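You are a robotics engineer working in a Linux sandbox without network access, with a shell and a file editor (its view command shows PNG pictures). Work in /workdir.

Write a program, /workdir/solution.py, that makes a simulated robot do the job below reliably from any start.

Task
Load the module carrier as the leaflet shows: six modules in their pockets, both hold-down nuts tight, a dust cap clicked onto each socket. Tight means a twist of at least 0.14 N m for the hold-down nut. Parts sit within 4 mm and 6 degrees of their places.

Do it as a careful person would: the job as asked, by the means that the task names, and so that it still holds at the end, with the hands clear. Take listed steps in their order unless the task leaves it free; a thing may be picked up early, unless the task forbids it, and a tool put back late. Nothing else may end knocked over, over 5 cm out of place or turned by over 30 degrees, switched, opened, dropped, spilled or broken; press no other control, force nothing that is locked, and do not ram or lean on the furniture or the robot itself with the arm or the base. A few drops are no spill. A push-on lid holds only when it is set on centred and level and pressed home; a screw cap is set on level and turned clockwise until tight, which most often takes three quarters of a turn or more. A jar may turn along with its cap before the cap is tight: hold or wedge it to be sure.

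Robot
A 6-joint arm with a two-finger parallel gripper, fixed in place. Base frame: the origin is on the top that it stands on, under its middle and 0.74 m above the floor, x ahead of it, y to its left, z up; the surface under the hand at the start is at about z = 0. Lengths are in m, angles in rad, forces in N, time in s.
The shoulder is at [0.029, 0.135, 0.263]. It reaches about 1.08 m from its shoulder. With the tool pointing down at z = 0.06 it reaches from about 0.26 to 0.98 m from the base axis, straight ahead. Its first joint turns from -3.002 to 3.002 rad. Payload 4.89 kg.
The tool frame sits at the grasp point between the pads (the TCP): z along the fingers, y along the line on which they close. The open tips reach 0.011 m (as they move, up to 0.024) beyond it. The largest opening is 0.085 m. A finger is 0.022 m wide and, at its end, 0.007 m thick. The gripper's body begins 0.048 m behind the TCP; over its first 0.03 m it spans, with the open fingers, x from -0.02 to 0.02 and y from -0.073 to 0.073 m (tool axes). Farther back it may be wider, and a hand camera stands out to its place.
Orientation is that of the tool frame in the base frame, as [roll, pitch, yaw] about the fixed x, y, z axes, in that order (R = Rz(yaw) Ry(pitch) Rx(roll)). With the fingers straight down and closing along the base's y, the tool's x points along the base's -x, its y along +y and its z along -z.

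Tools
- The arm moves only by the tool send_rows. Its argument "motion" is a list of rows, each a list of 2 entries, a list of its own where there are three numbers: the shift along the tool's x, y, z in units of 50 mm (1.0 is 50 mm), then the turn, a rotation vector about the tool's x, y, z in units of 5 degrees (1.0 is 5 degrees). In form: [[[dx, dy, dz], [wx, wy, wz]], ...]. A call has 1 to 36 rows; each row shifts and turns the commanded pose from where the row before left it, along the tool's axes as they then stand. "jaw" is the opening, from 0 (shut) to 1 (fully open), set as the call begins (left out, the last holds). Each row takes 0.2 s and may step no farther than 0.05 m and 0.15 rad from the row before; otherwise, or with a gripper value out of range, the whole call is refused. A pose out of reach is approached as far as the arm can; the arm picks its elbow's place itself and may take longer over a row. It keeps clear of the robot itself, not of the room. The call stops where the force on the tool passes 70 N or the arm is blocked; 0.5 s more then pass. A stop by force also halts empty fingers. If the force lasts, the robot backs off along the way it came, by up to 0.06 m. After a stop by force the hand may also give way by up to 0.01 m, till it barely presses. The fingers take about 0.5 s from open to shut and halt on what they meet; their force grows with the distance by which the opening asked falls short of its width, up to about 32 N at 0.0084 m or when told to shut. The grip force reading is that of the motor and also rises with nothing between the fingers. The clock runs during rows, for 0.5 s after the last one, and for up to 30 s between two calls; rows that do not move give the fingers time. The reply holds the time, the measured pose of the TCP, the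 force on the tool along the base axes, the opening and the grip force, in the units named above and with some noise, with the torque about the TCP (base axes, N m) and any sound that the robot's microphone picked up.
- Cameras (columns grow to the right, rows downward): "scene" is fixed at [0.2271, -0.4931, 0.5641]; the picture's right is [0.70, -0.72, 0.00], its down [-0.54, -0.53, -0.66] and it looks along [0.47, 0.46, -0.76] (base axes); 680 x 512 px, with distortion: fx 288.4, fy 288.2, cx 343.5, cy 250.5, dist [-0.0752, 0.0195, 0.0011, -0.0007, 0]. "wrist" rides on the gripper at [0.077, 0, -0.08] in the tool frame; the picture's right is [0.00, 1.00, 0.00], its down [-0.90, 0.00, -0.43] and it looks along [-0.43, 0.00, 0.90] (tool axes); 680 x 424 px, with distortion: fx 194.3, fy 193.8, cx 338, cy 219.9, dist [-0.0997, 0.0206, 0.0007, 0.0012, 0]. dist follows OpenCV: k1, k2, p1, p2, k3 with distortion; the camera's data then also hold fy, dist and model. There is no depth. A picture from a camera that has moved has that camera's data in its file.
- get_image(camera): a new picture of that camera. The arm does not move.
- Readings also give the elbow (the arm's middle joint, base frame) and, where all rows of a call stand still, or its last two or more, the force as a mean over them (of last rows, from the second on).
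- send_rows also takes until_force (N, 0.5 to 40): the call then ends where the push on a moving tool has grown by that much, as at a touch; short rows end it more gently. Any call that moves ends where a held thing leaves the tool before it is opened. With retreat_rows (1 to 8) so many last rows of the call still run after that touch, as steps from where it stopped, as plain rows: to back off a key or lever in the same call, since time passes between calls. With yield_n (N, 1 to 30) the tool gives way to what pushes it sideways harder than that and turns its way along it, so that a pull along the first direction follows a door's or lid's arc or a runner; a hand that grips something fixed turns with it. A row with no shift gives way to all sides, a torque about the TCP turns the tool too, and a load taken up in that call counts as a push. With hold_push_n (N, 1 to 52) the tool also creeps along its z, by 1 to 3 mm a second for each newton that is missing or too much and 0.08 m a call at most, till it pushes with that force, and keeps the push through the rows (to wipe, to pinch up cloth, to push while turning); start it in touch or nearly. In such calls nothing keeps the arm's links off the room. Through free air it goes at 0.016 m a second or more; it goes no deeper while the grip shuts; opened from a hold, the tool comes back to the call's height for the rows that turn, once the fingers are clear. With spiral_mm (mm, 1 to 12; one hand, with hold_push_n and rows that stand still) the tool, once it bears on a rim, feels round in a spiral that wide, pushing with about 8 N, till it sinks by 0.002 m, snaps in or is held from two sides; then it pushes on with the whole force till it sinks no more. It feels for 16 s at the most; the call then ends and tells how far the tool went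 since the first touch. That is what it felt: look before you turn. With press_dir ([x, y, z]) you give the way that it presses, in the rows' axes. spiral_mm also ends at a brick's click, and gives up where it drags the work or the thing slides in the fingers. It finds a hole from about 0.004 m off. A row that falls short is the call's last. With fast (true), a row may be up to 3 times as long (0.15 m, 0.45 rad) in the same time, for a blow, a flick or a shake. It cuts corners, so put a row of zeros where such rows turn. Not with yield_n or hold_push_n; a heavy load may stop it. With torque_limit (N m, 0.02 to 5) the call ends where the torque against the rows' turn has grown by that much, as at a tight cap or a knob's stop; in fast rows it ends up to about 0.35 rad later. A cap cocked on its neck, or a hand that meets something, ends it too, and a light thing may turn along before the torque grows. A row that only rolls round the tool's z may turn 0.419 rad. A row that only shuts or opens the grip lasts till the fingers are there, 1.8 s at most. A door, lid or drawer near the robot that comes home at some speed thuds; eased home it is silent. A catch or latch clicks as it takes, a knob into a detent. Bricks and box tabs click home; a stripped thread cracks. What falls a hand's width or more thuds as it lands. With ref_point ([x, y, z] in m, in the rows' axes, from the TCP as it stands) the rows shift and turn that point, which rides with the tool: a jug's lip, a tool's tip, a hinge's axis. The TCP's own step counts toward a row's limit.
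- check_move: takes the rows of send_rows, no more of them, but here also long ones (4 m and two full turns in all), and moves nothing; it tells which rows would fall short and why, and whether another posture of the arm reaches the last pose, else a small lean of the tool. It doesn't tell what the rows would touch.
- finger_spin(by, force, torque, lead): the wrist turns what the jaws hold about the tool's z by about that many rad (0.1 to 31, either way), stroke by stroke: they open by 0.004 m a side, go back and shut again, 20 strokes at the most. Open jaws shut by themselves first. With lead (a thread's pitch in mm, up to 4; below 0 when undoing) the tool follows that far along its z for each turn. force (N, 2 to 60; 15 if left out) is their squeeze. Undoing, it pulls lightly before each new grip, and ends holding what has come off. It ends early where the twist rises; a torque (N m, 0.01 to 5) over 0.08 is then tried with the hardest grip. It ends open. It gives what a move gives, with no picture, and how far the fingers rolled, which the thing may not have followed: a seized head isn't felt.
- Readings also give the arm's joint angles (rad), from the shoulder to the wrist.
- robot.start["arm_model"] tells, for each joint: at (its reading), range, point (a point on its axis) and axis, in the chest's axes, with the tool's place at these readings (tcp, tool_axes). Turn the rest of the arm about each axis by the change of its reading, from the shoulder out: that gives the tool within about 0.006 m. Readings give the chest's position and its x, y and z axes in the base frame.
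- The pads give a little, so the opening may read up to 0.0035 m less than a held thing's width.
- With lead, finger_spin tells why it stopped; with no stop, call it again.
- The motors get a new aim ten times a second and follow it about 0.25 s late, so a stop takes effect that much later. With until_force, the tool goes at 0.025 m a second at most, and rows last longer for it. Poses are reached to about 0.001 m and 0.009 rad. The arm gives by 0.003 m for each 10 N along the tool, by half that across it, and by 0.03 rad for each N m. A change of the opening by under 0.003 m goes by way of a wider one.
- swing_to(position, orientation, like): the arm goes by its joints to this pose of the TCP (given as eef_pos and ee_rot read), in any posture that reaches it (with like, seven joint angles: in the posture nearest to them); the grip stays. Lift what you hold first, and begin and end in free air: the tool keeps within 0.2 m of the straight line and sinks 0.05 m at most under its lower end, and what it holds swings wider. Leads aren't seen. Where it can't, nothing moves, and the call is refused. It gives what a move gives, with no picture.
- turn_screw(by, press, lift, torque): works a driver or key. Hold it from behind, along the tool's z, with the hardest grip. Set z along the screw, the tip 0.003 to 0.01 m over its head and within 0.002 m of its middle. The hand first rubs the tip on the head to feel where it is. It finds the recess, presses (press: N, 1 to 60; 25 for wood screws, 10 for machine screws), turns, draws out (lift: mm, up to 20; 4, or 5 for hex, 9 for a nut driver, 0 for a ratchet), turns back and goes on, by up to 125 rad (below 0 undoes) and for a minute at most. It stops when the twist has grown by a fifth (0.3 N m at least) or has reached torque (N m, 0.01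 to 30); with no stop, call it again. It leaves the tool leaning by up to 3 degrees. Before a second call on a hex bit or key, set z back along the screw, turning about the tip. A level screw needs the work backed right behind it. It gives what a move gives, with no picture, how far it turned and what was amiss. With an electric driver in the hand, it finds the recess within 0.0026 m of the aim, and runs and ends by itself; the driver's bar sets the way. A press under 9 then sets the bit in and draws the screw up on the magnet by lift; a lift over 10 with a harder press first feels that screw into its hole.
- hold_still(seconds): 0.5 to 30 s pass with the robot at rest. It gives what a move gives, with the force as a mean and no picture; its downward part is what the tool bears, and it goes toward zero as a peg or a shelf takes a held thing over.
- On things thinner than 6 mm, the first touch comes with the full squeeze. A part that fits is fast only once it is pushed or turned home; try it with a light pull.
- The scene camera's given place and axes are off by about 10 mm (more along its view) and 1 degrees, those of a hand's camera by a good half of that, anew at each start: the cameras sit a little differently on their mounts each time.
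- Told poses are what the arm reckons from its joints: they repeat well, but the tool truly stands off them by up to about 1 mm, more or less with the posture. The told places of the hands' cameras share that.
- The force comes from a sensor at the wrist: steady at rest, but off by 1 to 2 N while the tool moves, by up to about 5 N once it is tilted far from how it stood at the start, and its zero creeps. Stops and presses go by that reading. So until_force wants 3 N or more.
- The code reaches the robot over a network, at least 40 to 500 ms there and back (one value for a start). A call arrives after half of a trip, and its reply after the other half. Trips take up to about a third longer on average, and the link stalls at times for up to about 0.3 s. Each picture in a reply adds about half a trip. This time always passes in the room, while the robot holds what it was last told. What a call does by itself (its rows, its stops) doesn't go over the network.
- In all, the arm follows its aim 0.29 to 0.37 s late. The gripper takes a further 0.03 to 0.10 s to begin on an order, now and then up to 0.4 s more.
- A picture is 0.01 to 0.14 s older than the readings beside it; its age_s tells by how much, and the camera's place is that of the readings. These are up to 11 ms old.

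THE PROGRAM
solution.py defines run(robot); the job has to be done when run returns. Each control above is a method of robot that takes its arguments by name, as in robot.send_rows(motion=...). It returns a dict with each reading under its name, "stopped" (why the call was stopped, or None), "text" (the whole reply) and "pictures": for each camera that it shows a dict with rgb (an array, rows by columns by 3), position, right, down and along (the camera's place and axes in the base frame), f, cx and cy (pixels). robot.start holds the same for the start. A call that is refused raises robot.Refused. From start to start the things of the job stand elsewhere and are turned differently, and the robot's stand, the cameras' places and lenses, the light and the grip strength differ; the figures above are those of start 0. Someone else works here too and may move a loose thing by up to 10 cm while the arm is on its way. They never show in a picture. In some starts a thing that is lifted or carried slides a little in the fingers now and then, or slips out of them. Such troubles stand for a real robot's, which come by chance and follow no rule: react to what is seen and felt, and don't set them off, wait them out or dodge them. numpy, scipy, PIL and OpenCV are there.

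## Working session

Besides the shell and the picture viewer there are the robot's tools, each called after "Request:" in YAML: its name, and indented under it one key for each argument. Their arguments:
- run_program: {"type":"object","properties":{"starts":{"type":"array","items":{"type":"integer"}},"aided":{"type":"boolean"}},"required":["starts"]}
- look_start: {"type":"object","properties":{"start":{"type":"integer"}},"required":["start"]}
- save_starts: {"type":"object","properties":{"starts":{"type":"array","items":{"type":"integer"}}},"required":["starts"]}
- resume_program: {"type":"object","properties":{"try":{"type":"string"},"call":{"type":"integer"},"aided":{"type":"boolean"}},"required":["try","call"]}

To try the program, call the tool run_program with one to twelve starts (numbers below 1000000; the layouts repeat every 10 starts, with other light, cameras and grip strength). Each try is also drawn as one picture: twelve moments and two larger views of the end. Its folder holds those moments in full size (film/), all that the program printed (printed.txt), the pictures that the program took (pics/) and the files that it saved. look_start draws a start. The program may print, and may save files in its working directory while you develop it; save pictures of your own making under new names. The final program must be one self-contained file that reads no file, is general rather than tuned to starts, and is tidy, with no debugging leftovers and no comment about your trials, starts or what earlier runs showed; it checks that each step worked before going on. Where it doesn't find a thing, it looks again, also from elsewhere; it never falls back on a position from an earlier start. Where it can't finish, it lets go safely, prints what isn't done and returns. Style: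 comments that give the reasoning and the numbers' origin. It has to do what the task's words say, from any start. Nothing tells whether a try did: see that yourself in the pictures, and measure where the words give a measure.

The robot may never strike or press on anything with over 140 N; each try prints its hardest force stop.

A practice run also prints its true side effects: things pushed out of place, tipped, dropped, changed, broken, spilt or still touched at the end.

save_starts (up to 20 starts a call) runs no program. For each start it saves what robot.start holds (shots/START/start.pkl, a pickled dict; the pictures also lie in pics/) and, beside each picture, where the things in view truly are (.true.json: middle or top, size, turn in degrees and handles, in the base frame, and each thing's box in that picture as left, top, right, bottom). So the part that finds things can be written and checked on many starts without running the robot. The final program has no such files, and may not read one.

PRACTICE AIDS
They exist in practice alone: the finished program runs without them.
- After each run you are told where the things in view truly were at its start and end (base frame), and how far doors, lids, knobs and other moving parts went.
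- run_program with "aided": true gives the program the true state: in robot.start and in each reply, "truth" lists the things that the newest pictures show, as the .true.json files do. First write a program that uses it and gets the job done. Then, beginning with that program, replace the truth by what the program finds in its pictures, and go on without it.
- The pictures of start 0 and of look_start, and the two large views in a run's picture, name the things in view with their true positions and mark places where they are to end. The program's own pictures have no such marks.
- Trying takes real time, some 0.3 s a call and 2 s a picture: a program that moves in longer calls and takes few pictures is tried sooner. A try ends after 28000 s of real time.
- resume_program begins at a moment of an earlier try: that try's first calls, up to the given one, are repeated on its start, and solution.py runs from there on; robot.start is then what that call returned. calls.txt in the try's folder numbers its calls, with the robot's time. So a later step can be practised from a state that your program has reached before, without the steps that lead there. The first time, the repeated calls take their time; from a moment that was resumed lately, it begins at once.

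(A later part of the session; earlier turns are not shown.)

```bash
cd /workdir; cat src/p1*.py src/p2*.py
```

```text
"""Load the module carrier: six modules, two hold-down nuts, six dust caps.

The hand camera is first calibrated on the carrier. Each part is then found
in a survey, measured close up by fitting its edges, gripped, measured again
in the fingers next to its place, put in by touch, and checked. Parts that
lie too near or too far for an upright hand are first brought within reach.

Lengths are in m and angles in rad; a pose is a 4 x 4 matrix. Sizes of parts
are written in mm and were measured by multi-view fits in hand pictures.
"""
import collections
import contextlib
import functools
import heapq
import itertools

import cv2
import numpy as np
from scipy.optimize import least_squares
from scipy.spatial.transform import Rotation

MM = 1e-3
DEG = np.pi / 180
EX, EY, EZ = np.eye(3)


class Trouble(Exception):
    """A step did not work; the caller looks again and retries or gives up."""


# ---------------------------------------------------------------- geometry

def frame(rot=np.eye(3), pos=(0, 0, 0)):
    pose = np.eye(4)
    pose[:3, :3], pose[:3, 3] = rot, pos
    return pose


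def shift(x, y, z):
    return frame(pos=(x, y, z))


def turn(rotvec):
    return frame(Rotation.from_rotvec(rotvec).as_matrix())


def flat(x, y, yaw, z=0.0):
    return shift(x, y, z) @ turn(EZ * yaw)


def inv(pose):
    return frame(pose[:3, :3].T, -pose[:3, :3].T @ pose[:3, 3])


def apply(pose, points):
    return np.asarray(points) @ pose[:3, :3].T + pose[:3, 3]


def nudge(six):
    """The pose of a shift (first three) and a rotation vector (last three)."""
    return shift(*six[:3]) @ turn(six[3:])


def offset(a, b):
    """Shift and rotation vector that lead from pose a to b, in a's axes."""
    step = inv(a) @ b
    return np.r_[step[:3, 3], Rotation.from_matrix(step[:3, :3]).as_rotvec()]


def unit(v):
    return v / np.maximum(np.linalg.norm(v, axis=-1, keepdims=True), 1e-12)


def wrap(angle):
    return (angle + np.pi) % (2 * np.pi) - np.pi


def yaw_of(pose):
    return np.arctan2(pose[1, 0], pose[0, 0])


def tilt_of(pose):
    return np.arccos(np.clip(pose[2, 2], -1, 1))


def level(pose, z=0.0):
    return flat(pose[0, 3], pose[1, 3], yaw_of(pose), z)


def apart(a, b):
    """Distance of two poses as seen from above."""
    return np.linalg.norm(a[:2, 3] - b[:2, 3])


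def cheapest(options):
    """Options (cost, ...) without their costs, the cheapest first."""
    return [option[1:] for option in sorted(options, key=lambda option: option[0])]


class Solid:
    """A box from corner lo to hi (mm), or the upright cylinder inside it."""

    def __init__(self, lo, hi, round_=False, pose=np.eye(4)):
        self.lo, self.hi = np.minimum(lo, hi), np.maximum(lo, hi)
        self.round, self.pose = round_, pose
        self.middle, self.half = (self.lo + self.hi) * MM / 2, (self.hi - self.lo) * MM / 2

    def at(self, pose, grow=0):
        return Solid(self.lo - grow, self.hi + grow, self.round, pose @ self.pose)

    def local(self, points):
        return (points - self.pose[:3, 3]) @ self.pose[:3, :3] - self.middle

    def distance(self, points):
        """Distance of points from the surface, below zero inside."""
        p = self.local(points)
        d = np.abs(p) - self.half
        if self.round:
            rim = np.hypot(p[..., 0], p[..., 1]) - self.half[0]
            d = np.stack([rim, d[..., 2]], -1)
        return np.linalg.norm(np.maximum(d, 0), axis=-1) + np.minimum(d.max(-1), 0)

    def crossed(self, eye, points, grow=0.0, upto=1.0):
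        """Which sight lines pass through it within upto times their length."""
        start = self.local(eye)
        way = self.local(points) - start
        way = np.where(np.abs(way) < 1e-9, 1e-9, way)
        half = self.half + grow
        a, b = (-half - start) / way, (half - start) / way
        enter, leave = np.minimum(a, b).max(-1), np.maximum(a, b).min(-1)
        if self.round:
            square = (way[..., :2] ** 2).sum(-1)
            nearest = -(way[..., :2] * start[..., :2]).sum(-1) / square
            miss = (start[..., :2] ** 2).sum(-1) - half[0] ** 2
            chord = np.sqrt(np.maximum(nearest ** 2 - miss / square, 0))
            enter = np.maximum(enter, nearest - chord)
            leave = np.minimum(leave, nearest + chord)
        return (enter < leave) & (enter < upto) & (leave > 0)


def cylinder(radius, z0, z1, x=0, y=0):
    return Solid((x - radius, y - radius, z0), (x + radius, y + radius, z1), True)


def placed(solids, pose, grow=0):
    return [solid.at(pose, grow) for solid in solids]


def hidden(solids, eye, points, grow=0.0, upto=1.0):
    out = np.zeros(np.broadcast(eye, points).shape[:-1], bool)
    for solid in solids:
        out |= solid.crossed(eye, points, grow, upto)
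    return out


# ------------------------------------------------------------------ models

# Mixes of red, green and blue in which the different edges stand out.
GREY = np.array([1, 1, 1]) / 3
RED = np.array([1.0, 0, 0])
REDNESS = np.array([1, -0.5, -0.5])
YELLOWNESS = np.array([0.5, 0.5, -1])
GREENNESS = np.array([-1.0, 1, 0])


def rectangle(x, y, width, height):
    w, h = width / 2, height / 2
    return [(x - w, y - h), (x + w, y - h), (x + w, y + h), (x - w, y + h)]


def along_outline(corners, z, pitch):
    """Points along an anticlockwise outline and their outward normals."""
    points, normals = [], []
    for a, b in zip(np.array(corners, float), np.roll(corners, -1, 0)):
        length = np.linalg.norm(b - a)
        trim = min(0.1 * length + 1, 5)  # blur rounds the corners
        count = max(2, round(length / pitch))
        for s in np.linspace(trim, length - trim, count):
            points.append([*(a + (b - a) * s / length), z])
            normals.append([b[1] - a[1], a[0] - b[0], 0])
    return np.array(points) * MM, unit(np.array(normals))


def along_circle(x, y, radius, z, count):
    angle = np.arange(count) * 2 * np.pi / count
    normals = np.c_[np.cos(angle), np.sin(angle), 0 * angle]
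    return (normals * radius + (x, y, z)) * MM, normals


def mark(ring, mix, wall=0):
    """An edge on a level face, with more of mix inside the ring than outside.

    With wall = 1 it counts only where the wall under it faces the camera,
    with -1 only where that wall is turned away.
    """
    points, out = ring
    n = len(points)
    return dict(point=points, face=np.tile(EZ, (n, 1)), side=out,
                mix=np.tile(mix, (n, 1)), wall=np.full(n, wall), mark=np.ones(n, bool))


def rim(ring, face=EZ, wall=0):
    """An edge of the body, between the given face and the ring's wall."""
    edges = mark(ring, GREY, wall)
    return dict(edges, face=np.tile(face, (len(ring[0]), 1)), mark=~edges["mark"])


def box_rims(lo, hi, pitch):
    """The edges of a box, counted only where they are its outline."""
    corners = [(lo[0], lo[1]), (hi[0], lo[1]), (hi[0], hi[1]), (lo[0], hi[1])]
    rims = [rim(along_outline(corners, hi[2], pitch), EZ, -1),
            rim(along_outline(corners, lo[2], pitch), -EZ, -1)]
    heights = np.linspace(lo[2], hi[2], 6)[1:-1]
    for (x, y), (face, side) in zip(corners, [(-EX, -EY), (EX, -EY), (EX, EY), (-EX, EY)]):
        points = np.array([(x, y, z) for z in heights]) * MM
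        rims.append(rim((points, np.tile(side, (4, 1))), face, -1))
    return rims


class Model:
    """A thing's solids and edge samples. colour sets it off from the table;
    a fit counts in full only if enough of the samples are in view."""

    def __init__(self, name, solids, edges, colour, enough=30):
        self.name, self.solids, self.colour, self.enough = name, solids, colour, enough
        for key in edges[0]:
            setattr(self, key, np.concatenate([group[key] for group in edges]))
        self.hull = self.point[~self.mark]
        self.radius = np.hypot(self.hull[:, 0], self.hull[:, 1]).max()

    def lowest(self, pose):
        return apply(pose, self.hull)[:, 2].min()


def pattern(step, half_width, half_height, patches, hue=2, pose=np.eye(4)):
    """Rough looks for searching: grid points (m), their colours, and the mixes
    that are compared: shade and two hues, weighted by hue.

    Each patch is (x, y, width, height, z, rgb); later ones cover earlier ones.
    """
    points, colours = [], []
    for x in np.arange(-half_width, half_width + 1, step):
        for y in np.arange(-half_height, half_height + 1, step):
            over = [p for p in patches if abs(x - p[0]) <= p[2] / 2 and abs(y - p[1]) <= p[3] / 2]
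            if over:
                points.append((x, y, over[-1][4]))
                colours.append(np.ones(3) * over[-1][5])
    mixes = np.array([GREY, hue * GREENNESS, hue * YELLOWNESS], np.float32).T
    return apply(pose, np.array(points) * MM), np.array(colours), mixes


# The carrier is the same after a half turn. Its pockets leave a module 2.3 mm
# of play all round; the sockets point outward, as the leaflet shows.
CARRIER_TOP, POCKET_FLOOR, STUD_TOP = 22 * MM, 6 * MM, 39 * MM
POCKETS = [turn(EZ * half) @ shift(x * MM, 64 * MM, POCKET_FLOOR)
           for half in (0, np.pi) for x in (-103, 0, 103)]
STUDS = [shift(x * MM, 0, CARRIER_TOP) for x in (-51.5, 51.5)]
POCKET_OUTLINE = [(-45.3, -58.3), (45.3, -58.3), (45.3, 20.3),
                  (13.2, 20.3), (13.2, 58.3), (-45.3, 58.3)]
CARRIER = Model(
    "carrier",
    [Solid((-162, -136, 0), (162, 136, 22)),
     cylinder(3, 22, 39, -51.5), cylinder(3, 22, 39, 51.5)],
    [rim(along_outline(rectangle(0, 0, 324, 272), 22, 9)),
     rim(along_outline(rectangle(0, 0, 324, 272), 0, 12), -EZ)]
    + [mark(along_outline(apply(pocket, np.c_[POCKET_OUTLINE, np.zeros(6)] * MM)[:, :2] / MM,
                          22, 16), -GREY, -1) for pocket in POCKETS],
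    -GREY)


def carrier_looks(modules=0):
    """Dark on the pale table, with paler patches where modules lie."""
    return pattern(25, 175, 150, [(0, 0, 360, 310, 10, 1.0), (0, 0, 324, 272, 22, 0.35)]
                   + [(*apply(pocket, (0, -0.02, 0))[:2] / MM, 85, 73, 22, 0.7)
                      for pocket in POCKETS[:modules]])


# A module: an L-shaped board with a coil, a green dot, two chips, a label and
# the tall socket with its pale rim. The components reach up to 16 mm.
SOCKET = shift(-16 * MM, 43.4 * MM, 30 * MM)  # the middle of the socket's top
BOARD_OUTLINE = [(-42.7, -55.7), (42.7, -55.7), (42.7, 17.5),
                 (10.3, 17.5), (10.3, 55.7), (-42.7, 55.7)]
# On the table its green sets it off; in a pocket it is brighter than the gap round it.
MODULE, SEATED = (Model(
    "module",
    [Solid((-42.7, -55.7, 0), (42.7, 17.5, 11)), Solid((-42.7, 17, 0), (10.3, 55.7, 11)),
     Solid((-39, 35.4, 11), (7, 51.4, 30))],
    [rim(along_outline(BOARD_OUTLINE, 11, 8)), rim(along_outline(BOARD_OUTLINE, 0, 16), -EZ),
     mark(along_circle(-25.8, -26.4, 7.3, 15.6, 18), RED),
     mark(along_circle(25.9, 1.6, 4.7, 16.3, 14), GREENNESS),
     mark(along_outline(rectangle(-12, 11.5, 22.2, 16.2), 14.5, 4), -GREY, -1),
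     mark(along_outline(rectangle(-16, 43.4, 41.6, 11.7), 30.2, 3), -GREY),
     mark(along_outline(rectangle(-16, 43.4, 46.3, 16.3), 30.2, 3), GREY, 1)],
    colour, enough=70) for colour in (YELLOWNESS, GREY))
BOARD_GREEN = (0.81, 0.85, 0.73)
MODULE_LOOKS = pattern(4, 48, 60, [
    (30, 42, 40, 40, 13, 0.93), (0, -19, 86, 74, 13, BOARD_GREEN),
    (-16, 30, 54, 26, 13, BOARD_GREEN), (-26, -26, 18, 18, 13, (0.45, 0.38, 0.3)),
    (-26, -26, 11, 11, 13, (0.62, 0.4, 0.25)), (26, 2, 10, 10, 13, (0.72, 0.95, 0.79)),
    (-12, 11.5, 22, 16, 13, 0.42), (0.5, -22, 8, 8, 13, 0.42), (28, -36, 16, 20, 13, 0.92),
    (-16, 43, 46, 16, 24, 0.32)], hue=5.5)  # glints change its shades, but hardly its hues

# A cap: a box with a rib on top. Clicked home, it overlaps the socket by 8 mm.
CAP_BODY, CAP_RIB = ((-25.6, -10.5, 0.6), (25.6, 10.5, 10.7)), ((-13.8, -2.3, 10.7), (13.8, 2.3, 20.4))
CAP_SEAT = SOCKET @ shift(0, 0, -8 * MM)
CAP = Model("cap", [Solid(*CAP_BODY), Solid(*CAP_RIB)],
            box_rims(*CAP_BODY, 1.6) + box_rims(*CAP_RIB, 1.6), REDNESS)

# A nut: a wide flange and a knurled hub with an M6 hole (1 mm pitch).
NUT_START = 6.5 * MM  # it drops onto its stud to this far above where it is tight
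NUT = Model(
    "nut", [cylinder(23.8, 0.4, 4.2), cylinder(13.5, 4.2, 22.3)],
    [rim(along_circle(0, 0, 23.8, 4.2, 48), wall=-1), rim(along_circle(0, 0, 23.8, 0.4, 48), -EZ),
     rim(along_circle(0, 0, 13.5, 22.3, 32)), mark(along_circle(0, 0, 3.2, 22.3, 12), -RED)],
    YELLOWNESS)

# Turns about its x axis in which a small part can come to rest: on a face, or on two edges.
RESTS = {CAP: (0, 90, 130, 180), NUT: (0, 120, 180)}

# The leaflet: an A3 sheet that leans back by 27 degrees on a prop; its frame
# is in the middle of its lower edge. The patches are its title and drawings.
SHEET = turn(EX * 63 * DEG)
LEAFLET_SOLIDS = [Solid((-210, 0, -6), (210, 60, 0), pose=SHEET),
                  Solid((-210, 60, -6), (210, 297, 0), pose=SHEET),
                  Solid((-210, 55, 0), (210, 195, 110)), Solid((-210, 110, 0), (210, 170, 210))]
LEAFLET_LOOKS = pattern(14, 203, 140, [
    (x, y - 148, w, h, 0, shade) for x, y, w, h, shade in [
        (0, 148, 420, 297, 1.0), (-69, 283, 242, 18, 0.6), (-148, 191, 76, 50, 0.25),
        (-48, 190, 76, 50, 0.55), (52, 188, 76, 50, 0.5), (151, 186, 76, 50, 0.6),
        (-152, 53, 76, 50, 0.6), (-27, 72, 112, 74, 0.3), (125, 63, 122, 104, 0.3)]],
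    pose=SHEET @ shift(0, 148 * MM, 0))
WALL = Solid((-2000, 210, 0), (2000, 700, 1500))  # the room ends behind the leaflet's prop

# The robot's own stand: plate, the column under it, the arm's foot on it, and
# the pole at its corner.
POLE = cylinder(28, 100, 1200, -85, -175)
STAND = [Solid((-120, -220, 70), (150, 132, 100)), cylinder(100, 0, 70, 15, 0),
         cylinder(74, 100, 200, 60, 0), cylinder(45, 100, 120, -85, -175), POLE]

# The hand camera's nominal pose in the tool frame, as the task tells it.
MOUNT = frame(np.array([(0, 1, 0), (-0.9026, 0, -0.4305), (-0.4305, 0, 0.9026)]).T,
              (0.0769, 0, -0.0801))


def tip_reach(opening):
    """How far the tips stand beyond the TCP: they swing on 57 mm links,
    from 11 mm when fully open to 24 mm when shut."""
    return np.sqrt(0.057 ** 2 - (opening / 2 - 0.0062) ** 2) - 0.0327


def hand_solids(opening):
    """Pads, finger backs, links and palm in the tool frame: what hides things."""
    w, tip = opening / 2 / MM, tip_reach(opening) / MM
    solids = [Solid((-30, -75, -140), (22, 75, -48))]
    for s in (1, -1):
        solids += [Solid((-11, s * w, tip - 38), (11, s * (w + 7.5), tip - 1)),
                   Solid((-8, s * (w + 7), tip - 38), (8, s * (w + 15), tip - 7)),
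                   Solid((-20, s * (w + 2), -50), (17, s * (w + 35), tip - 39))]
    return solids
```

```bash
cd /workdir; cat src/p3*.py src/p4*.py
```

```text
# ------------------------------------------------------------------ vision

class View:
    """One picture with its camera; mount_error corrects the told pose."""

    def __init__(self, picture, opening=None, mount_error=np.zeros(6)):
        axes = np.array([picture[k] for k in ("right", "down", "along")]).T
        self.told = frame(Rotation.from_matrix(axes).as_matrix(), picture["position"])
        self.focal = np.array([picture["f"], picture.get("fy", picture["f"])])
        self.centre = np.array([picture["cx"], picture["cy"]])
        self.dist = np.array(picture.get("dist", np.zeros(5)))
        self.tool = self.told @ inv(MOUNT)
        self.screens = STAND + ([] if opening is None else placed(hand_solids(opening), self.tool))
        self.correct(mount_error)
        # Most of any picture is grey table, wall or floor. Scaling that to a
        # neutral 150 takes out the camera's brightness and colour cast.
        rgb = picture["rgb"].astype(np.float32)
        sample = rgb[::4, ::4].reshape(-1, 3)
        shade = sample.mean(1)
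        white = np.median(sample[shade > 0.6 * np.percentile(shade, 90)], 0)
        self.rgb = cv2.GaussianBlur(rgb * (150 / white), (0, 0), 0.6)

    def correct(self, mount_error):
        self.pose = self.told @ nudge(mount_error)
        self.eye = self.pose[:3, 3]

    def project(self, points):
        """Pixels of points; far off the picture for those beside or behind it."""
        p = (points - self.eye) @ self.pose[:3, :3]
        depth = np.maximum(p[..., 2], 1e-6)
        x, y = np.clip(p[..., 0] / depth, -4, 4), np.clip(p[..., 1] / depth, -4, 4)
        k1, k2, p1, p2, k3 = self.dist
        r2 = x * x + y * y
        gain = 1 + r2 * (k1 + r2 * (k2 + r2 * k3))
        bent = np.stack([x * gain + 2 * p1 * x * y + p2 * (r2 + 2 * x * x),
                         y * gain + 2 * p2 * x * y + p1 * (r2 + 2 * y * y)], -1)
        return np.where((p[..., 2:] > 0.01) & (r2 < 8)[..., None],
                        bent * self.focal + self.centre, -1e3)

    def shows(self, points, screens=(), grow=1 * MM):
        pixels = self.project(points)
        inside = ((pixels > 4) & (pixels < np.array(self.rgb.shape[1::-1]) - 5)).all(-1)
        return inside & ~hidden(self.screens + list(screens), self.eye, points, grow)

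    def colours(self, pixels):
        pixels = pixels.astype(np.float32)
        return cv2.remap(self.rgb, pixels[..., 0], pixels[..., 1], cv2.INTER_LINEAR)

    def from_above(self, corner, shape, step, z, screens=()):
        """The level plane at height z as a map (x by y), and where it is seen."""
        cells = np.stack(np.indices(shape), -1) * step + corner
        points = np.dstack([cells, np.full(shape, z)])
        return self.colours(self.project(points)), self.shows(points, screens, 3 * MM)


def find_edges(view, model, pose, reach, screens=()):
    """Look for the model's edges within reach pixels of where pose puts them.

    Gives the samples that should show, the pixel found for each, the edge's
    normal in the picture, and a weight that is zero where none was found.
    """
    eye = apply(inv(pose), view.eye)
    sight = unit(eye - model.point)
    front, wall = (sight * model.face).sum(1), (sight * model.side).sum(1)
    beyond = model.point + (model.face + model.side) * 0.4 * MM
    outline = ~model.mark & (front * wall < 0) & ~hidden(model.solids, eye, beyond, upto=9)
    crease = ~model.mark & (front > 0.2) & (wall > 0.2) & (model.wall == 0)
    marked = model.mark & (front > 0.15) & np.select(
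        [model.wall > 0, model.wall < 0], [wall > 0.15, wall < -0.05], True)
    inward = np.where(outline[:, None], -model.face - model.side, -model.side)
    mix = np.where(outline[:, None], model.colour, model.mix)
    points = apply(pose, model.point)
    use = np.flatnonzero((outline | crease | marked) & view.shows(points, screens)
                         & ~hidden(model.solids, eye, model.point, -0.4 * MM))
    if not len(use):
        return use, np.zeros((0, 2)), np.zeros((0, 2)), np.zeros(0)

    pixels = view.project(points[use])

    def in_picture(direction):
        return view.project(points[use] + direction[use] @ pose[:3, :3].T * 1e-4) - pixels

    tangent = unit(in_picture(np.cross(model.face, model.side)))
    normal = tangent[:, ::-1] * (1, -1)
    normal *= np.sign((normal * in_picture(inward)).sum(1))[:, None]
    steps = np.arange(-reach - 1, reach + 1.01, 0.25)
    line = pixels[:, None] + normal[:, None] * steps[:, None]
    strip = sum(view.colours(line + tangent[:, None] * k) for k in (-1.2, 0, 1.2)) / 3
    profile = np.einsum("nkc,nc->nk", strip, mix[use])
    slope, steps = profile[:, 4:] - profile[:, :-4], steps[2:-2]
    # Which face of a crease is the brighter depends on the hand's shadow.
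    slope = np.where(crease[use, None], np.abs(slope), slope)
    best = np.argmax(slope * np.exp(-0.5 * (steps / (1.2 * reach)) ** 2), 1)
    best = np.clip(best, 2, len(steps) - 3)
    before, peak, after = (slope[np.arange(len(use)), best + k] for k in (-2, 0, 2))
    fine = 0.25 * (before - after) / np.minimum(before - 2 * peak + after, -1e-6)
    found = pixels + normal * (steps[best] + np.clip(fine, -0.5, 0.5))[:, None]
    # Grain gives slopes of about one grey level a pixel.
    clear = (peak > 2) & (peak > 0.97 * np.maximum(before, after))
    return use, found, normal, clear * np.minimum(peak / 8, 1)


# How far a pose may be from its guess: shifts and turns, in level axes that head as the thing does.
LYING = np.array([20 * MM, 20 * MM, 0.05 * MM, 0.001, 0.001, 0.3])
RESTING = np.array([20 * MM, 20 * MM, 1 * MM, 0.003, 0.003, 0.3])  # large things show the arm's own error
SLID = np.array([0.05 * MM, 0.05 * MM, 8 * MM, 0.002, 0.002, 0.002])
THREADED = np.array([0.15 * MM, 0.15 * MM, 8 * MM, 0.002, 0.002, 0.002])
FALLEN = np.array([20 * MM, 20 * MM, 5 * MM, 0.01, 0.01, 0.3])
FREE = np.array([8 * MM, 8 * MM, 8 * MM, 0.2, 0.2, 0.2])


def fit(view, model, guess, spread=LYING, screens=(), doubt=5 * MM):
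    """Refine a pose on the edges. Also gives the share of them that agree."""
    pose = guess
    axes = np.kron(np.eye(2), (inv(level(guess)) @ guess)[:3, :3])
    prior = axes.T @ np.diag(spread ** -2) @ axes
    widest = max(3, doubt * view.focal[0] / np.linalg.norm(view.eye - guess[:3, 3]))
    for reach in (widest, widest, 0.4 * widest + 1.8, 3, 2, 2):
        use, found, normal, weight = find_edges(view, model, pose, reach, screens)
        if (weight > 0).sum() < 12:
            return guess, 0.0
        local = model.point[use]
        for _ in range(4):
            points = apply(pose, local)
            pixels = view.project(points)
            miss = ((found - pixels) * normal).sum(1)
            slope = np.stack([((view.project(points + axis * 1e-5) - pixels) * normal).sum(1)
                              for axis in pose[:3, :3].T], 1) / 1e-5
            jacobian = np.c_[slope, np.cross(local, slope)]
            trust = weight / (1 + (miss / (reach / 4)) ** 2) / 0.7 ** 2
            matrix = jacobian.T @ (jacobian * trust[:, None]) + prior
            pull = jacobian.T @ (miss * trust) - prior @ offset(guess, pose)
            pose = pose @ nudge(np.linalg.solve(matrix, pull))
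    return pose, float(((np.abs(miss) < 0.8) & (weight > 0)).sum() / max(len(use), model.enough))


def best_fit(view, model, guesses, spread=LYING, screens=(), doubt=5 * MM):
    """A fit holds only within some 5 mm close up, so it is begun from several
    guesses, the likeliest first, until one agrees well."""
    best = guesses[0], 0.0
    for guess in guesses:
        pose, score = fit(view, model, guess, spread, screens, doubt)
        if score > best[1] + 0.02:
            best = pose, score
        if best[1] > 0.75:
            break
    return best


def calibrate(views, carrier, screens):
    """The hand camera's mount error and the carrier's pose, from views of the
    carrier with the hand turned and shifted."""
    def unpack(x):
        for view in views:
            view.correct(x[:6])
        return carrier @ flat(*x[6:])

    # The task gives the mount's error as about 6 mm and half a degree.
    spread = np.array([6 * MM] * 3 + [0.01] * 3 + [0.03, 0.03, 0.2])
    x = np.zeros(9)
    for reach in (14, 12, 10, 7, 5, 3, 2, 2):
        pose = unpack(x)
        edges = [find_edges(view, CARRIER, pose, reach, screens) for view in views]

        def misses(x):
            points = apply(unpack(x), CARRIER.point)
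            miss = np.concatenate([((found - view.project(points[use])) * normal).sum(1) * weight
                                   for view, (use, found, normal, weight) in zip(views, edges)])
            # Stray edges count less and less (Cauchy); the spread always counts in full.
            return np.r_[np.sign(miss) * np.sqrt(np.log1p((5 * miss / reach) ** 2)), 2 * x / spread]

        x = least_squares(misses, x, x_scale=spread, max_nfev=10).x
    return x[:6], unpack(x)


def correlate(view, looks, spots, yaws, step, screens=(), blur=0.6):
    """How well the looks match at each spot (x, y) and yaw: their normalised
    correlation, lessened where only a part of the thing would show."""
    points, colours, mixes = looks
    margin = np.hypot(points[:, 0], points[:, 1]).max() + 2 * step
    corner = spots.min(0) - margin
    shape = tuple(np.ceil((spots.max(0) + margin - corner) / step).astype(int))
    heights, layer = np.unique(points[:, 2].round(4), return_inverse=True)
    maps = []
    for z in heights:
        rgb, seen = view.from_above(corner, shape, step, z, screens)
        smooth = cv2.GaussianBlur(np.minimum(rgb, 190) @ mixes, (0, 0), blur)
        maps.append(np.dstack([smooth, (smooth ** 2).sum(-1), np.ones(shape)]) * seen[..., None])
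    maps = np.array(maps, np.float32).reshape(-1, 5)
    wanted = colours @ mixes
    sums = np.c_[wanted, (wanted ** 2).sum(1), np.ones(len(points))].astype(np.float32).T
    base = np.round((spots - corner) / step).astype(int) @ (shape[1], 1)
    scores = np.zeros((len(spots), len(yaws)))
    for k, yaw in enumerate(yaws):
        cells = np.round(apply(flat(0, 0, yaw), points)[:, :2] / step).astype(int)
        index = cells @ (shape[1], 1) + layer * shape[0] * shape[1]
        s = sums @ maps.take(base[:, None] + index, 0)  # sums of products, looks by map
        count = np.maximum(s[:, 4, 4], 1)
        mean_map, mean_looks = s[:, 4, :3] / count[:, None], s[:, :3, 4] / count[:, None]
        both = np.trace(s[:, :3, :3], axis1=1, axis2=2) / count - (mean_map * mean_looks).sum(1)
        # The small floors keep plain areas from matching by their grain.
        var_map = s[:, 4, 3] / count - (mean_map ** 2).sum(1) + 100
        var_looks = s[:, 3, 4] / count - (mean_looks ** 2).sum(1) + 0.005
        scores[:, k] = both / np.sqrt(var_map * var_looks) * np.sqrt(count / len(points))
    return scores


def grid(centre, half, step):
    n = round(half / step)
    return np.array(list(itertools.product(range(-n, n + 1), repeat=2))) * step + centre


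def best_match(views, looks, spots, yaws, step, screens=()):
    """The pose at which the looks match best over all views, and its score."""
    scores = sum(np.maximum(correlate(view, looks, spots, yaws, step, screens), 0) ** 3
                 for view in views)
    i, k = np.unravel_index(scores.argmax(), scores.shape)
    return flat(*spots[i], yaws[k]), scores[i, k] ** (1 / 3)


def find_near(views, looks, guess, screens=()):
    yaws = yaw_of(guess) + np.arange(-6, 7) * 1.5 * DEG
    return best_match(views, looks, grid(guess[:2, 3], 0.04, 0.005), yaws, 0.005, screens)


def find_large(views, looks, centre, radius, yaws=np.arange(48) * 7.5 * DEG, screens=()):
    """Search a disc of the table for the carrier or the leaflet."""
    spots = grid(centre, radius, 0.02)
    spots = spots[(np.linalg.norm(spots - centre, axis=1) < radius)
                  & (np.linalg.norm(spots, axis=1) > 0.25)]
    pose, _ = best_match(views, looks, spots, yaws, 0.02, screens)
    return find_near(views, looks, pose, screens)


def find_modules(view, centre, half, rise, screens):
    """Rough poses of what may be modules, face up within half of centre, at the height rise."""
    step = 4 * MM
    n = round(half / step)
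    corner = np.array(centre) - n * step
    rgb, seen = view.from_above(corner, (2 * n + 1, 2 * n + 1), step, rise + 12 * MM, screens)
    # Only spots with fine detail all round them are worth a closer test.
    shade = rgb @ GREY.astype(np.float32)
    detail = np.abs(shade - cv2.GaussianBlur(shade, (0, 0), 2.5)) > 0.04 * shade + 1
    busy = cv2.blur((detail & seen).astype(np.float32), (15, 15)) > 0.3
    spots = np.argwhere(busy[::2, ::2]) * 2 * step + corner
    if not len(spots):
        return []
    looks = MODULE_LOOKS[0] + rise * EZ, *MODULE_LOOKS[1:]
    yaws = np.arange(36) * 10 * DEG
    scores = correlate(view, looks, spots, yaws, step, screens, 1.0)
    found = []
    while scores.max() > 0.35 and len(found) < 20:
        i, k = np.unravel_index(scores.argmax(), scores.shape)
        found.append(best_match([view], looks, grid(spots[i], 8 * MM, 2 * MM),
                                yaws[k] + np.arange(-4, 5) * 2.5 * DEG, 2 * MM, screens))
        # Under a glint a wrong turn can match best, so nearly as good ones stay in the race.
        beaten = (np.abs(wrap(yaws - yaws[k])) < 25 * DEG) | (scores < 0.85 * scores[i, k])
        scores[beaten & (np.linalg.norm(spots - spots[i], axis=1) < 0.05)[:, None]] = 0
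    return [level(pose, rise) for pose, score in found if score > 0.35]


def coloured(rgb, model):
    """Where a picture has the strong red of a cap or the yellow of a nut."""
    r, g, b = np.moveaxis(rgb, -1, 0)
    if model is CAP:
        return (r - g > 0.27 * r + 6) & (g - b < 0.15 * r + 2)
    return (g - b > 0.28 * r + 6) & (g > 0.7 * r) & (g < 1.05 * r)


def find_coloured(view, model, centre, half, rise, screens):
    """Rough poses of caps or nuts, by colour and size."""
    step = 2 * MM
    n = round(half / step)
    corner = np.array(centre) - n * step
    rgb, seen = view.from_above(corner, (2 * n + 1, 2 * n + 1), step, rise + 9 * MM, screens)
    _, labels = cv2.connectedComponents((coloured(rgb, model) & seen).astype(np.uint8))
    footprint = 4 * model.solids[0].half[0] * model.solids[0].half[1]
    found = []
    for label in np.flatnonzero(np.bincount(labels.ravel()) * step ** 2 > 0.4 * footprint)[1:]:
        cells = np.argwhere(labels == label) * step + corner
        sizes, axes = np.linalg.eigh(np.cov(cells.T))
        if sizes[1] < 0.035 ** 2:
            found.append(flat(*cells.mean(0), np.arctan2(axes[1, 1], axes[0, 1]), rise))
    return found


def candidates(view, model, centre, half, rise, screens):
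    if model is MODULE:
        return find_modules(view, centre, half, rise, screens)
    return find_coloured(view, model, centre, half, rise, screens)

# --------------------------------------------------------------------- arm

# Link lengths, from the arm_model that the robot tells.
SHOULDER = np.array([0.06, 0, 0.263])
UPPER_ARM, FOREARM, WRIST_SIDE, WRIST_LINK, HAND_LENGTH = 0.425, 0.392, 0.134, 0.1, 0.242
FULL_OPENING = 0.085
APPROACH = shift(0, 0, -0.07)  # from so far back a part fills the middle of the picture
STILL = [[0, 0, 0], [0, 0, 0]]


def stance(pose):
    """A tool pose as (first joint, radius, height, wrist pitch, swing, roll).

    Straight lines in these terms sweep round the base and never take the
    last joint through its dead zone.
    """
    x, _, z, tcp = pose[:3].T
    wrist = tcp - HAND_LENGTH * z - SHOULDER
    first = np.arctan2(wrist[1], wrist[0]) - np.arcsin(min(WRIST_SIDE / np.hypot(*wrist[:2]), 1))
    out = np.array([np.cos(first), np.sin(first), 0])
    side = np.cross(EZ, out)
    link = unit(np.cross(z, side))
    return np.array([first, (tcp - SHOULDER) @ out, tcp[2], np.arctan2(-link[2], link @ out),
                     np.arccos(z @ side), np.arctan2(-x @ np.cross(z, link), -x @ link)])


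class Postures:
    """The arm at a list of stances: tool poses, joint angles and link balls."""

    def __init__(self, stances):
        first, radius, height, pitch, swing, roll = np.array(stances).T[..., None]
        out = np.cos(first) * EX + np.sin(first) * EY
        side = np.cross(EZ, out)
        link = out * np.cos(pitch) - EZ * np.sin(pitch)
        z = np.cross(side, link) * np.sin(swing) + side * np.cos(swing)
        x = -link * np.cos(roll) - np.cross(z, link) * np.sin(roll)
        tcp = (SHOULDER * (1, 1, 0) + out * radius + EZ * height
               + side * (WRIST_SIDE + HAND_LENGTH * np.cos(swing)))
        self.tools = np.tile(np.eye(4), (len(tcp), 1, 1))
        self.tools[:, :3] = np.stack([x, np.cross(z, x), z, tcp], -1)

        wrist = tcp - HAND_LENGTH * z
        end = wrist - WRIST_LINK * link - WRIST_SIDE * side
        ahead, up = ((end - SHOULDER) * out).sum(1, keepdims=True), end[:, 2:] - SHOULDER[2]
        bend = np.arccos(np.clip((ahead ** 2 + up ** 2 - UPPER_ARM ** 2 - FOREARM ** 2)
                                 / (2 * UPPER_ARM * FOREARM), -1, 1))
        lean = np.arctan2(ahead, up) - np.arctan2(FOREARM * np.sin(bend),
                                                  UPPER_ARM + FOREARM * np.cos(bend))
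        elbow = SHOULDER + UPPER_ARM * (out * np.sin(lean) + EZ * np.cos(lean))
        self.joints = np.hstack([first, lean, bend, lean + bend - pitch, swing, roll])

        def tube(a, b, radius, count):
            return [np.c_[a + (b - a) * s, np.full(len(tcp), radius)]
                    for s in np.linspace(0, 1, count)]

        self.inner = np.stack(tube(SHOULDER + 0 * side, SHOULDER + 0.14 * side, 0.062, 3)
                              + tube(SHOULDER + 0.138 * side, elbow + 0.138 * side, 0.058, 8), 1)
        self.fore = np.stack(tube(elbow, elbow, 0.062, 1) + tube(elbow, end, 0.042, 9), 1)
        self.outer = np.stack(tube(end, end + WRIST_SIDE * side, 0.045, 3)
                              + tube(wrist - 0.015 * z, wrist + 0.1 * z, 0.045, 3), 1)


# Joint limits, drawn in from the told ranges: the upper arm leans back no
# farther than the stand reaches, the elbow stays off full stretch, and it
# folds only so far that the wrist clears the upper arm (found by check_move).
JOINTS_LOW = np.array([-2.9, -0.3, 0.22, -1.05, 0.35, -3.02])
JOINTS_HIGH = np.array([2.9, 1.9, 2.785, 4.65, 2.8, 3.02])
# The loaded carrier is the highest of the low things; travel stays above it.
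LOW_THINGS = Solid((-2000, -2000, -100), (2000, 2000, 52))
TABLE = Solid((-2000, -2000, -100), (2000, 2000, 0))
TRAVEL_MARGINS = np.array([12, 10, 8, 5, 3]) * MM  # the room asked for, try by try
GUARDED = 30 * MM  # nearer than this to the robot's body, its own guard is asked too


def hand_balls(opening, load=()):
    """Balls (x, y, z, radius) in the tool frame that cover palm, camera,
    fingers and the points of a load."""
    w, tip = opening / 2 / MM, tip_reach(opening) / MM
    balls = [(0, 0, -72, 28), (0, 0, -108, 39), (85, 0, -92, 25), (50, 0, -118, 15),
             (-55, 0, -115, 25)]
    for s in (1, -1):
        balls += [(x, s * (w + 3.7), tip - 3.7 - back, 3.7)
                  for x in (-7.3, 0, 7.3) for back in (0, 8, 16, 24, 32)]
        balls += [(0, s * (w + 8), tip - 14, 7), (0, s * (w + 8), tip - 26, 7),
                  (0, s * (w + 12), tip - 48, 16), (0, s * (44 + w / 4), -64, 18)]
    return np.array([*(np.array(balls) * MM), *((*point, 0) for point in load)])


def gaps(stances, balls, tall, low):
    """Room to spare at each stance, below zero where there is none. Gives three
    tables: for the joints, for the robot's own body, and for each other solid."""
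    arm = Postures(stances)
    centres = balls[:, :3] @ arm.tools[:, :3, :3].transpose(0, 2, 1) + arm.tools[:, None, :3, 3]
    hand = np.dstack([centres, np.tile(balls[:, 3], (len(centres), 1))])
    moving = np.hstack([hand, arm.outer, arm.fore])
    links = np.hstack([arm.inner, arm.fore])

    def gap(solid, these):
        return (solid.distance(these[..., :3]) - these[..., 3]).min(1)

    between = (np.linalg.norm(hand[:, :, None, :3] - links[:, None, :, :3], axis=-1)
               - hand[:, :, None, 3] - links[:, None, :, 3])
    fold = (JOINTS_HIGH[2] - arm.joints[:, 2]) * FOREARM  # between the wrist and the upper arm
    body = [between.min((1, 2)) - 12 * MM, fold, gap(POLE, links)] + [gap(s, moving) for s in STAND]
    # Tall things are known only to a centimetre or so.
    others = [gap(s, moving) - 15 * MM for s in tall] + [gap(s, hand) for s in low]
    joints = np.minimum(arm.joints - JOINTS_LOW, JOINTS_HIGH - arm.joints)
    return joints, np.array(body).T, np.array(others).T


def fits(poses, balls, tall, low):
    joints, body, others = gaps([stance(pose) for pose in poses], balls, tall, low)
    return joints.min() > 0 and body.min() > 3 * MM and others.min() > 0.4 * MM


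def find_way(start, goal, back, clear):
    """Stances from start to goal with clear legs between them, or None.

    The search (A*) sets out from start, or from the stance back behind it. It
    changes one term at a time, to its value at either end or to a handy one;
    needless corners are then left out.
    """
    handy = [[(start[0] + goal[0]) / 2], [start[1] + 0.04, start[1] + 0.09, 0.3, 0.42, 0.56, 0.72],
             [0.1, 0.13, 0.17, 0.24, 0.33], [0], [np.pi / 2], []]
    weights = np.array([0.6, 1, 2, 0.25, 0.25, 0.1])  # about the hand's path for a unit of each
    queue, seen = [(0, 0, [start]), (1, 0.1, [start, back])], set()
    while queue and len(seen) < 300:
        _, cost, way = heapq.heappop(queue)
        here = way[-1]
        if here in seen or (len(way) > 1 and not clear(way[-2], here)):
            continue
        seen.add(here)
        if clear(here, goal):
            way.append(goal)
            for k in range(len(way) - 2, 0, -1):
                if clear(way[k - 1], way[k + 1]):
                    del way[k]
            return way
        for k in range(6):
            for value in [start[k], goal[k]] + handy[k]:
                there = (*here[:k], value, *here[k + 1:])
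                spent = cost + weights[k] * abs(value - here[k]) + 0.02
                left = np.abs(np.subtract(there, goal)) @ weights
                heapq.heappush(queue, (spent + left, spent, way + [there]))
    return None


def strides(a, b):
    """Lengths and angles of the steps from poses a to poses b."""
    cosines = ((a[..., :3, :3] * b[..., :3, :3]).sum((-1, -2)) - 1) / 2
    return np.linalg.norm((b - a)[..., :3, 3], axis=-1), np.arccos(np.clip(cosines, -1, 1))


def stepped(way, step=0.036, angle=0.13):
    """Stances along a way, a row apart. Each corner comes twice, so that the
    lagging arm does not cut it."""
    stances = [way[0]]
    for a, b in zip(way, way[1:]):
        tools = Postures(np.linspace(a, b, 21)).tools
        lengths, angles = strides(tools[:-1], tools[1:])
        count = int(np.ceil(20 * max(lengths.max() / step, angles.max() / angle) - 1e-3))
        stances += [*np.linspace(a, b, count + 1)[1:], b]
    return np.array(stances)


class Arm:
    """Turns poses into rows and keeps the newest readings."""

    def __init__(self, robot):
        self.robot = robot
        self.clicked = False
        self.read(robot.start)
        self.trail = [self.tool]  # the poses of the last free move, as far as it got

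    def read(self, reply):
        self.tool = frame(Rotation.from_euler("xyz", reply["ee_rot"]).as_matrix(), reply["eef_pos"])
        self.opening = float(np.clip(reply["opening"], 0, FULL_OPENING))
        self.clicked |= any(word in str(reply.get("heard")) for word in ("snap", "click"))
        return reply

    def call(self, control, **arguments):
        try:
            return getattr(self.robot, control)(**arguments)
        except self.robot.Refused as refusal:
            raise Trouble(f"{control} was refused: {refusal}") from refusal

    def rows(self, poses):
        steps = [offset(a, b) for a, b in zip([self.tool, *poses], poses)]
        return [[(s[:3] / 0.05).tolist(), (s[3:] / (5 * DEG)).tolist()] for s in steps]

    def send(self, rows, opening=None, **options):
        if opening is not None:
            options["jaw"] = min(opening / FULL_OPENING, 1.0)
        for first in range(0, len(rows), 36):
            reply = self.read(self.call("send_rows", motion=rows[first:first + 36], **options))
            if reply["stopped"]:
                break
        return reply

    def line(self, goal, step, start=None):
        """Poses on the straight way to goal."""
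        start = self.tool if start is None else start
        whole = offset(start, goal)
        count = int(max(np.linalg.norm(whole[:3]) / step, np.linalg.norm(whole[3:]) / 0.08)) + 1
        return [start @ nudge(whole * (k + 1) / count) for k in range(count)]

    def near(self, goal, length, angle):
        miss = offset(self.tool, goal)
        return np.linalg.norm(miss[:3]) < length and np.linalg.norm(miss[3:]) < angle

    def follow(self, poses, opening=None):
        """A free move; the still rows let the arm settle before the next picture."""
        reply = self.send(self.rows(poses) + [STILL] * 2, opening)
        self.trail = poses[:1 + np.argmin([apart(pose, self.tool) for pose in poses])]
        if reply["stopped"] or not self.near(poses[-1], 6 * MM, 0.04):
            raise Trouble(f"a move ended early ({reply['stopped']})")

    def move(self, goal, step=0.025):
        self.follow(self.line(goal, step))

    def rise(self, height, step=0.015):
        self.move(shift(0, 0, height) @ self.tool, step)

    def feel(self, goal, force):
        """Go slowly toward goal until something pushes back; tells if it did."""
        return bool(self.send(self.rows(self.line(goal, 4 * MM)), until_force=force)["stopped"])

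    def jaws(self, opening):
        self.send([STILL], opening)

    def allows(self, stances):
        """Whether the robot's own guard against meeting itself lets a way pass."""
        picks = np.unique(np.linspace(1, len(stances) - 1, 36).round().astype(int))
        poses = Postures(stances[picks]).tools
        return "would fall short" not in self.call("check_move", motion=self.rows(poses))

    def reaches(self, pose, balls):
        """Close to the robot's body its guard has the last word on a pose."""
        goal = stance(pose)
        if gaps([goal], balls, [], [TABLE])[1].min() > GUARDED:
            return True
        start = stance(self.tool)
        middle = [np.array([c[0], 0.55, 0.25, 0, np.pi / 2, c[5]]) for c in (start, goal)]
        return self.allows(stepped([start, *middle, stance(pose @ shift(0, 0, -0.1)), goal]))

    def travel(self, goal, tall, low, load=(), opening=None):
        """Go to a pose by a short way that is clear."""
        balls = np.vstack([hand_balls(self.opening, load), hand_balls(opening or self.opening)])
        ends = np.array([self.tool, goal])
        low = [s for s in low if s.distance(ends[:, :3, 3]).min() < 0.2] + [TABLE, LOW_THINGS]
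        start, finish, back = (tuple(stance(pose)) for pose in (*ends, self.tool @ APPROACH))
        end_joints, *tables = gaps([start, finish], balls, tall, low)
        end_gaps, refused = np.hstack(tables), set()

        def clear(margin, a, b):
            # No gap may be tighter than the margin or than at the ends. Only near the
            # ends, where the things are freshly seen, may the way run low.
            stances = stepped([a, b], 0.018)
            joints, *tables = gaps(stances, balls, tall, low)
            lengths, angles = strides(Postures(stances).tools[:, None], ends)
            need = np.tile(end_gaps.min(0), (len(stances), 1))
            need[:, -1] = (end_gaps[:, -1] + np.maximum(lengths + 0.08 * angles - 0.1, 0)).min(1)
            return ((a, b) not in refused
                    and (np.hstack(tables) > np.minimum(need, margin) - 1 * MM).all()
                    and (joints > np.minimum(end_joints.min(0), 0) - 0.01).all())

        for margin in TRAVEL_MARGINS:
            way = find_way(start, finish, back, functools.partial(clear, margin))
            if way is None:
                continue
            stances = stepped(way)
            tight = [leg for leg in zip(way, way[1:]) if gaps(stepped(leg), balls, [], low)[1].min() < GUARDED]
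            if not tight or self.allows(stances):
                return self.follow(Postures(stances[1:]).tools, opening)
            refused.update(tight)
        raise Trouble("no clear way to the next pose")
```

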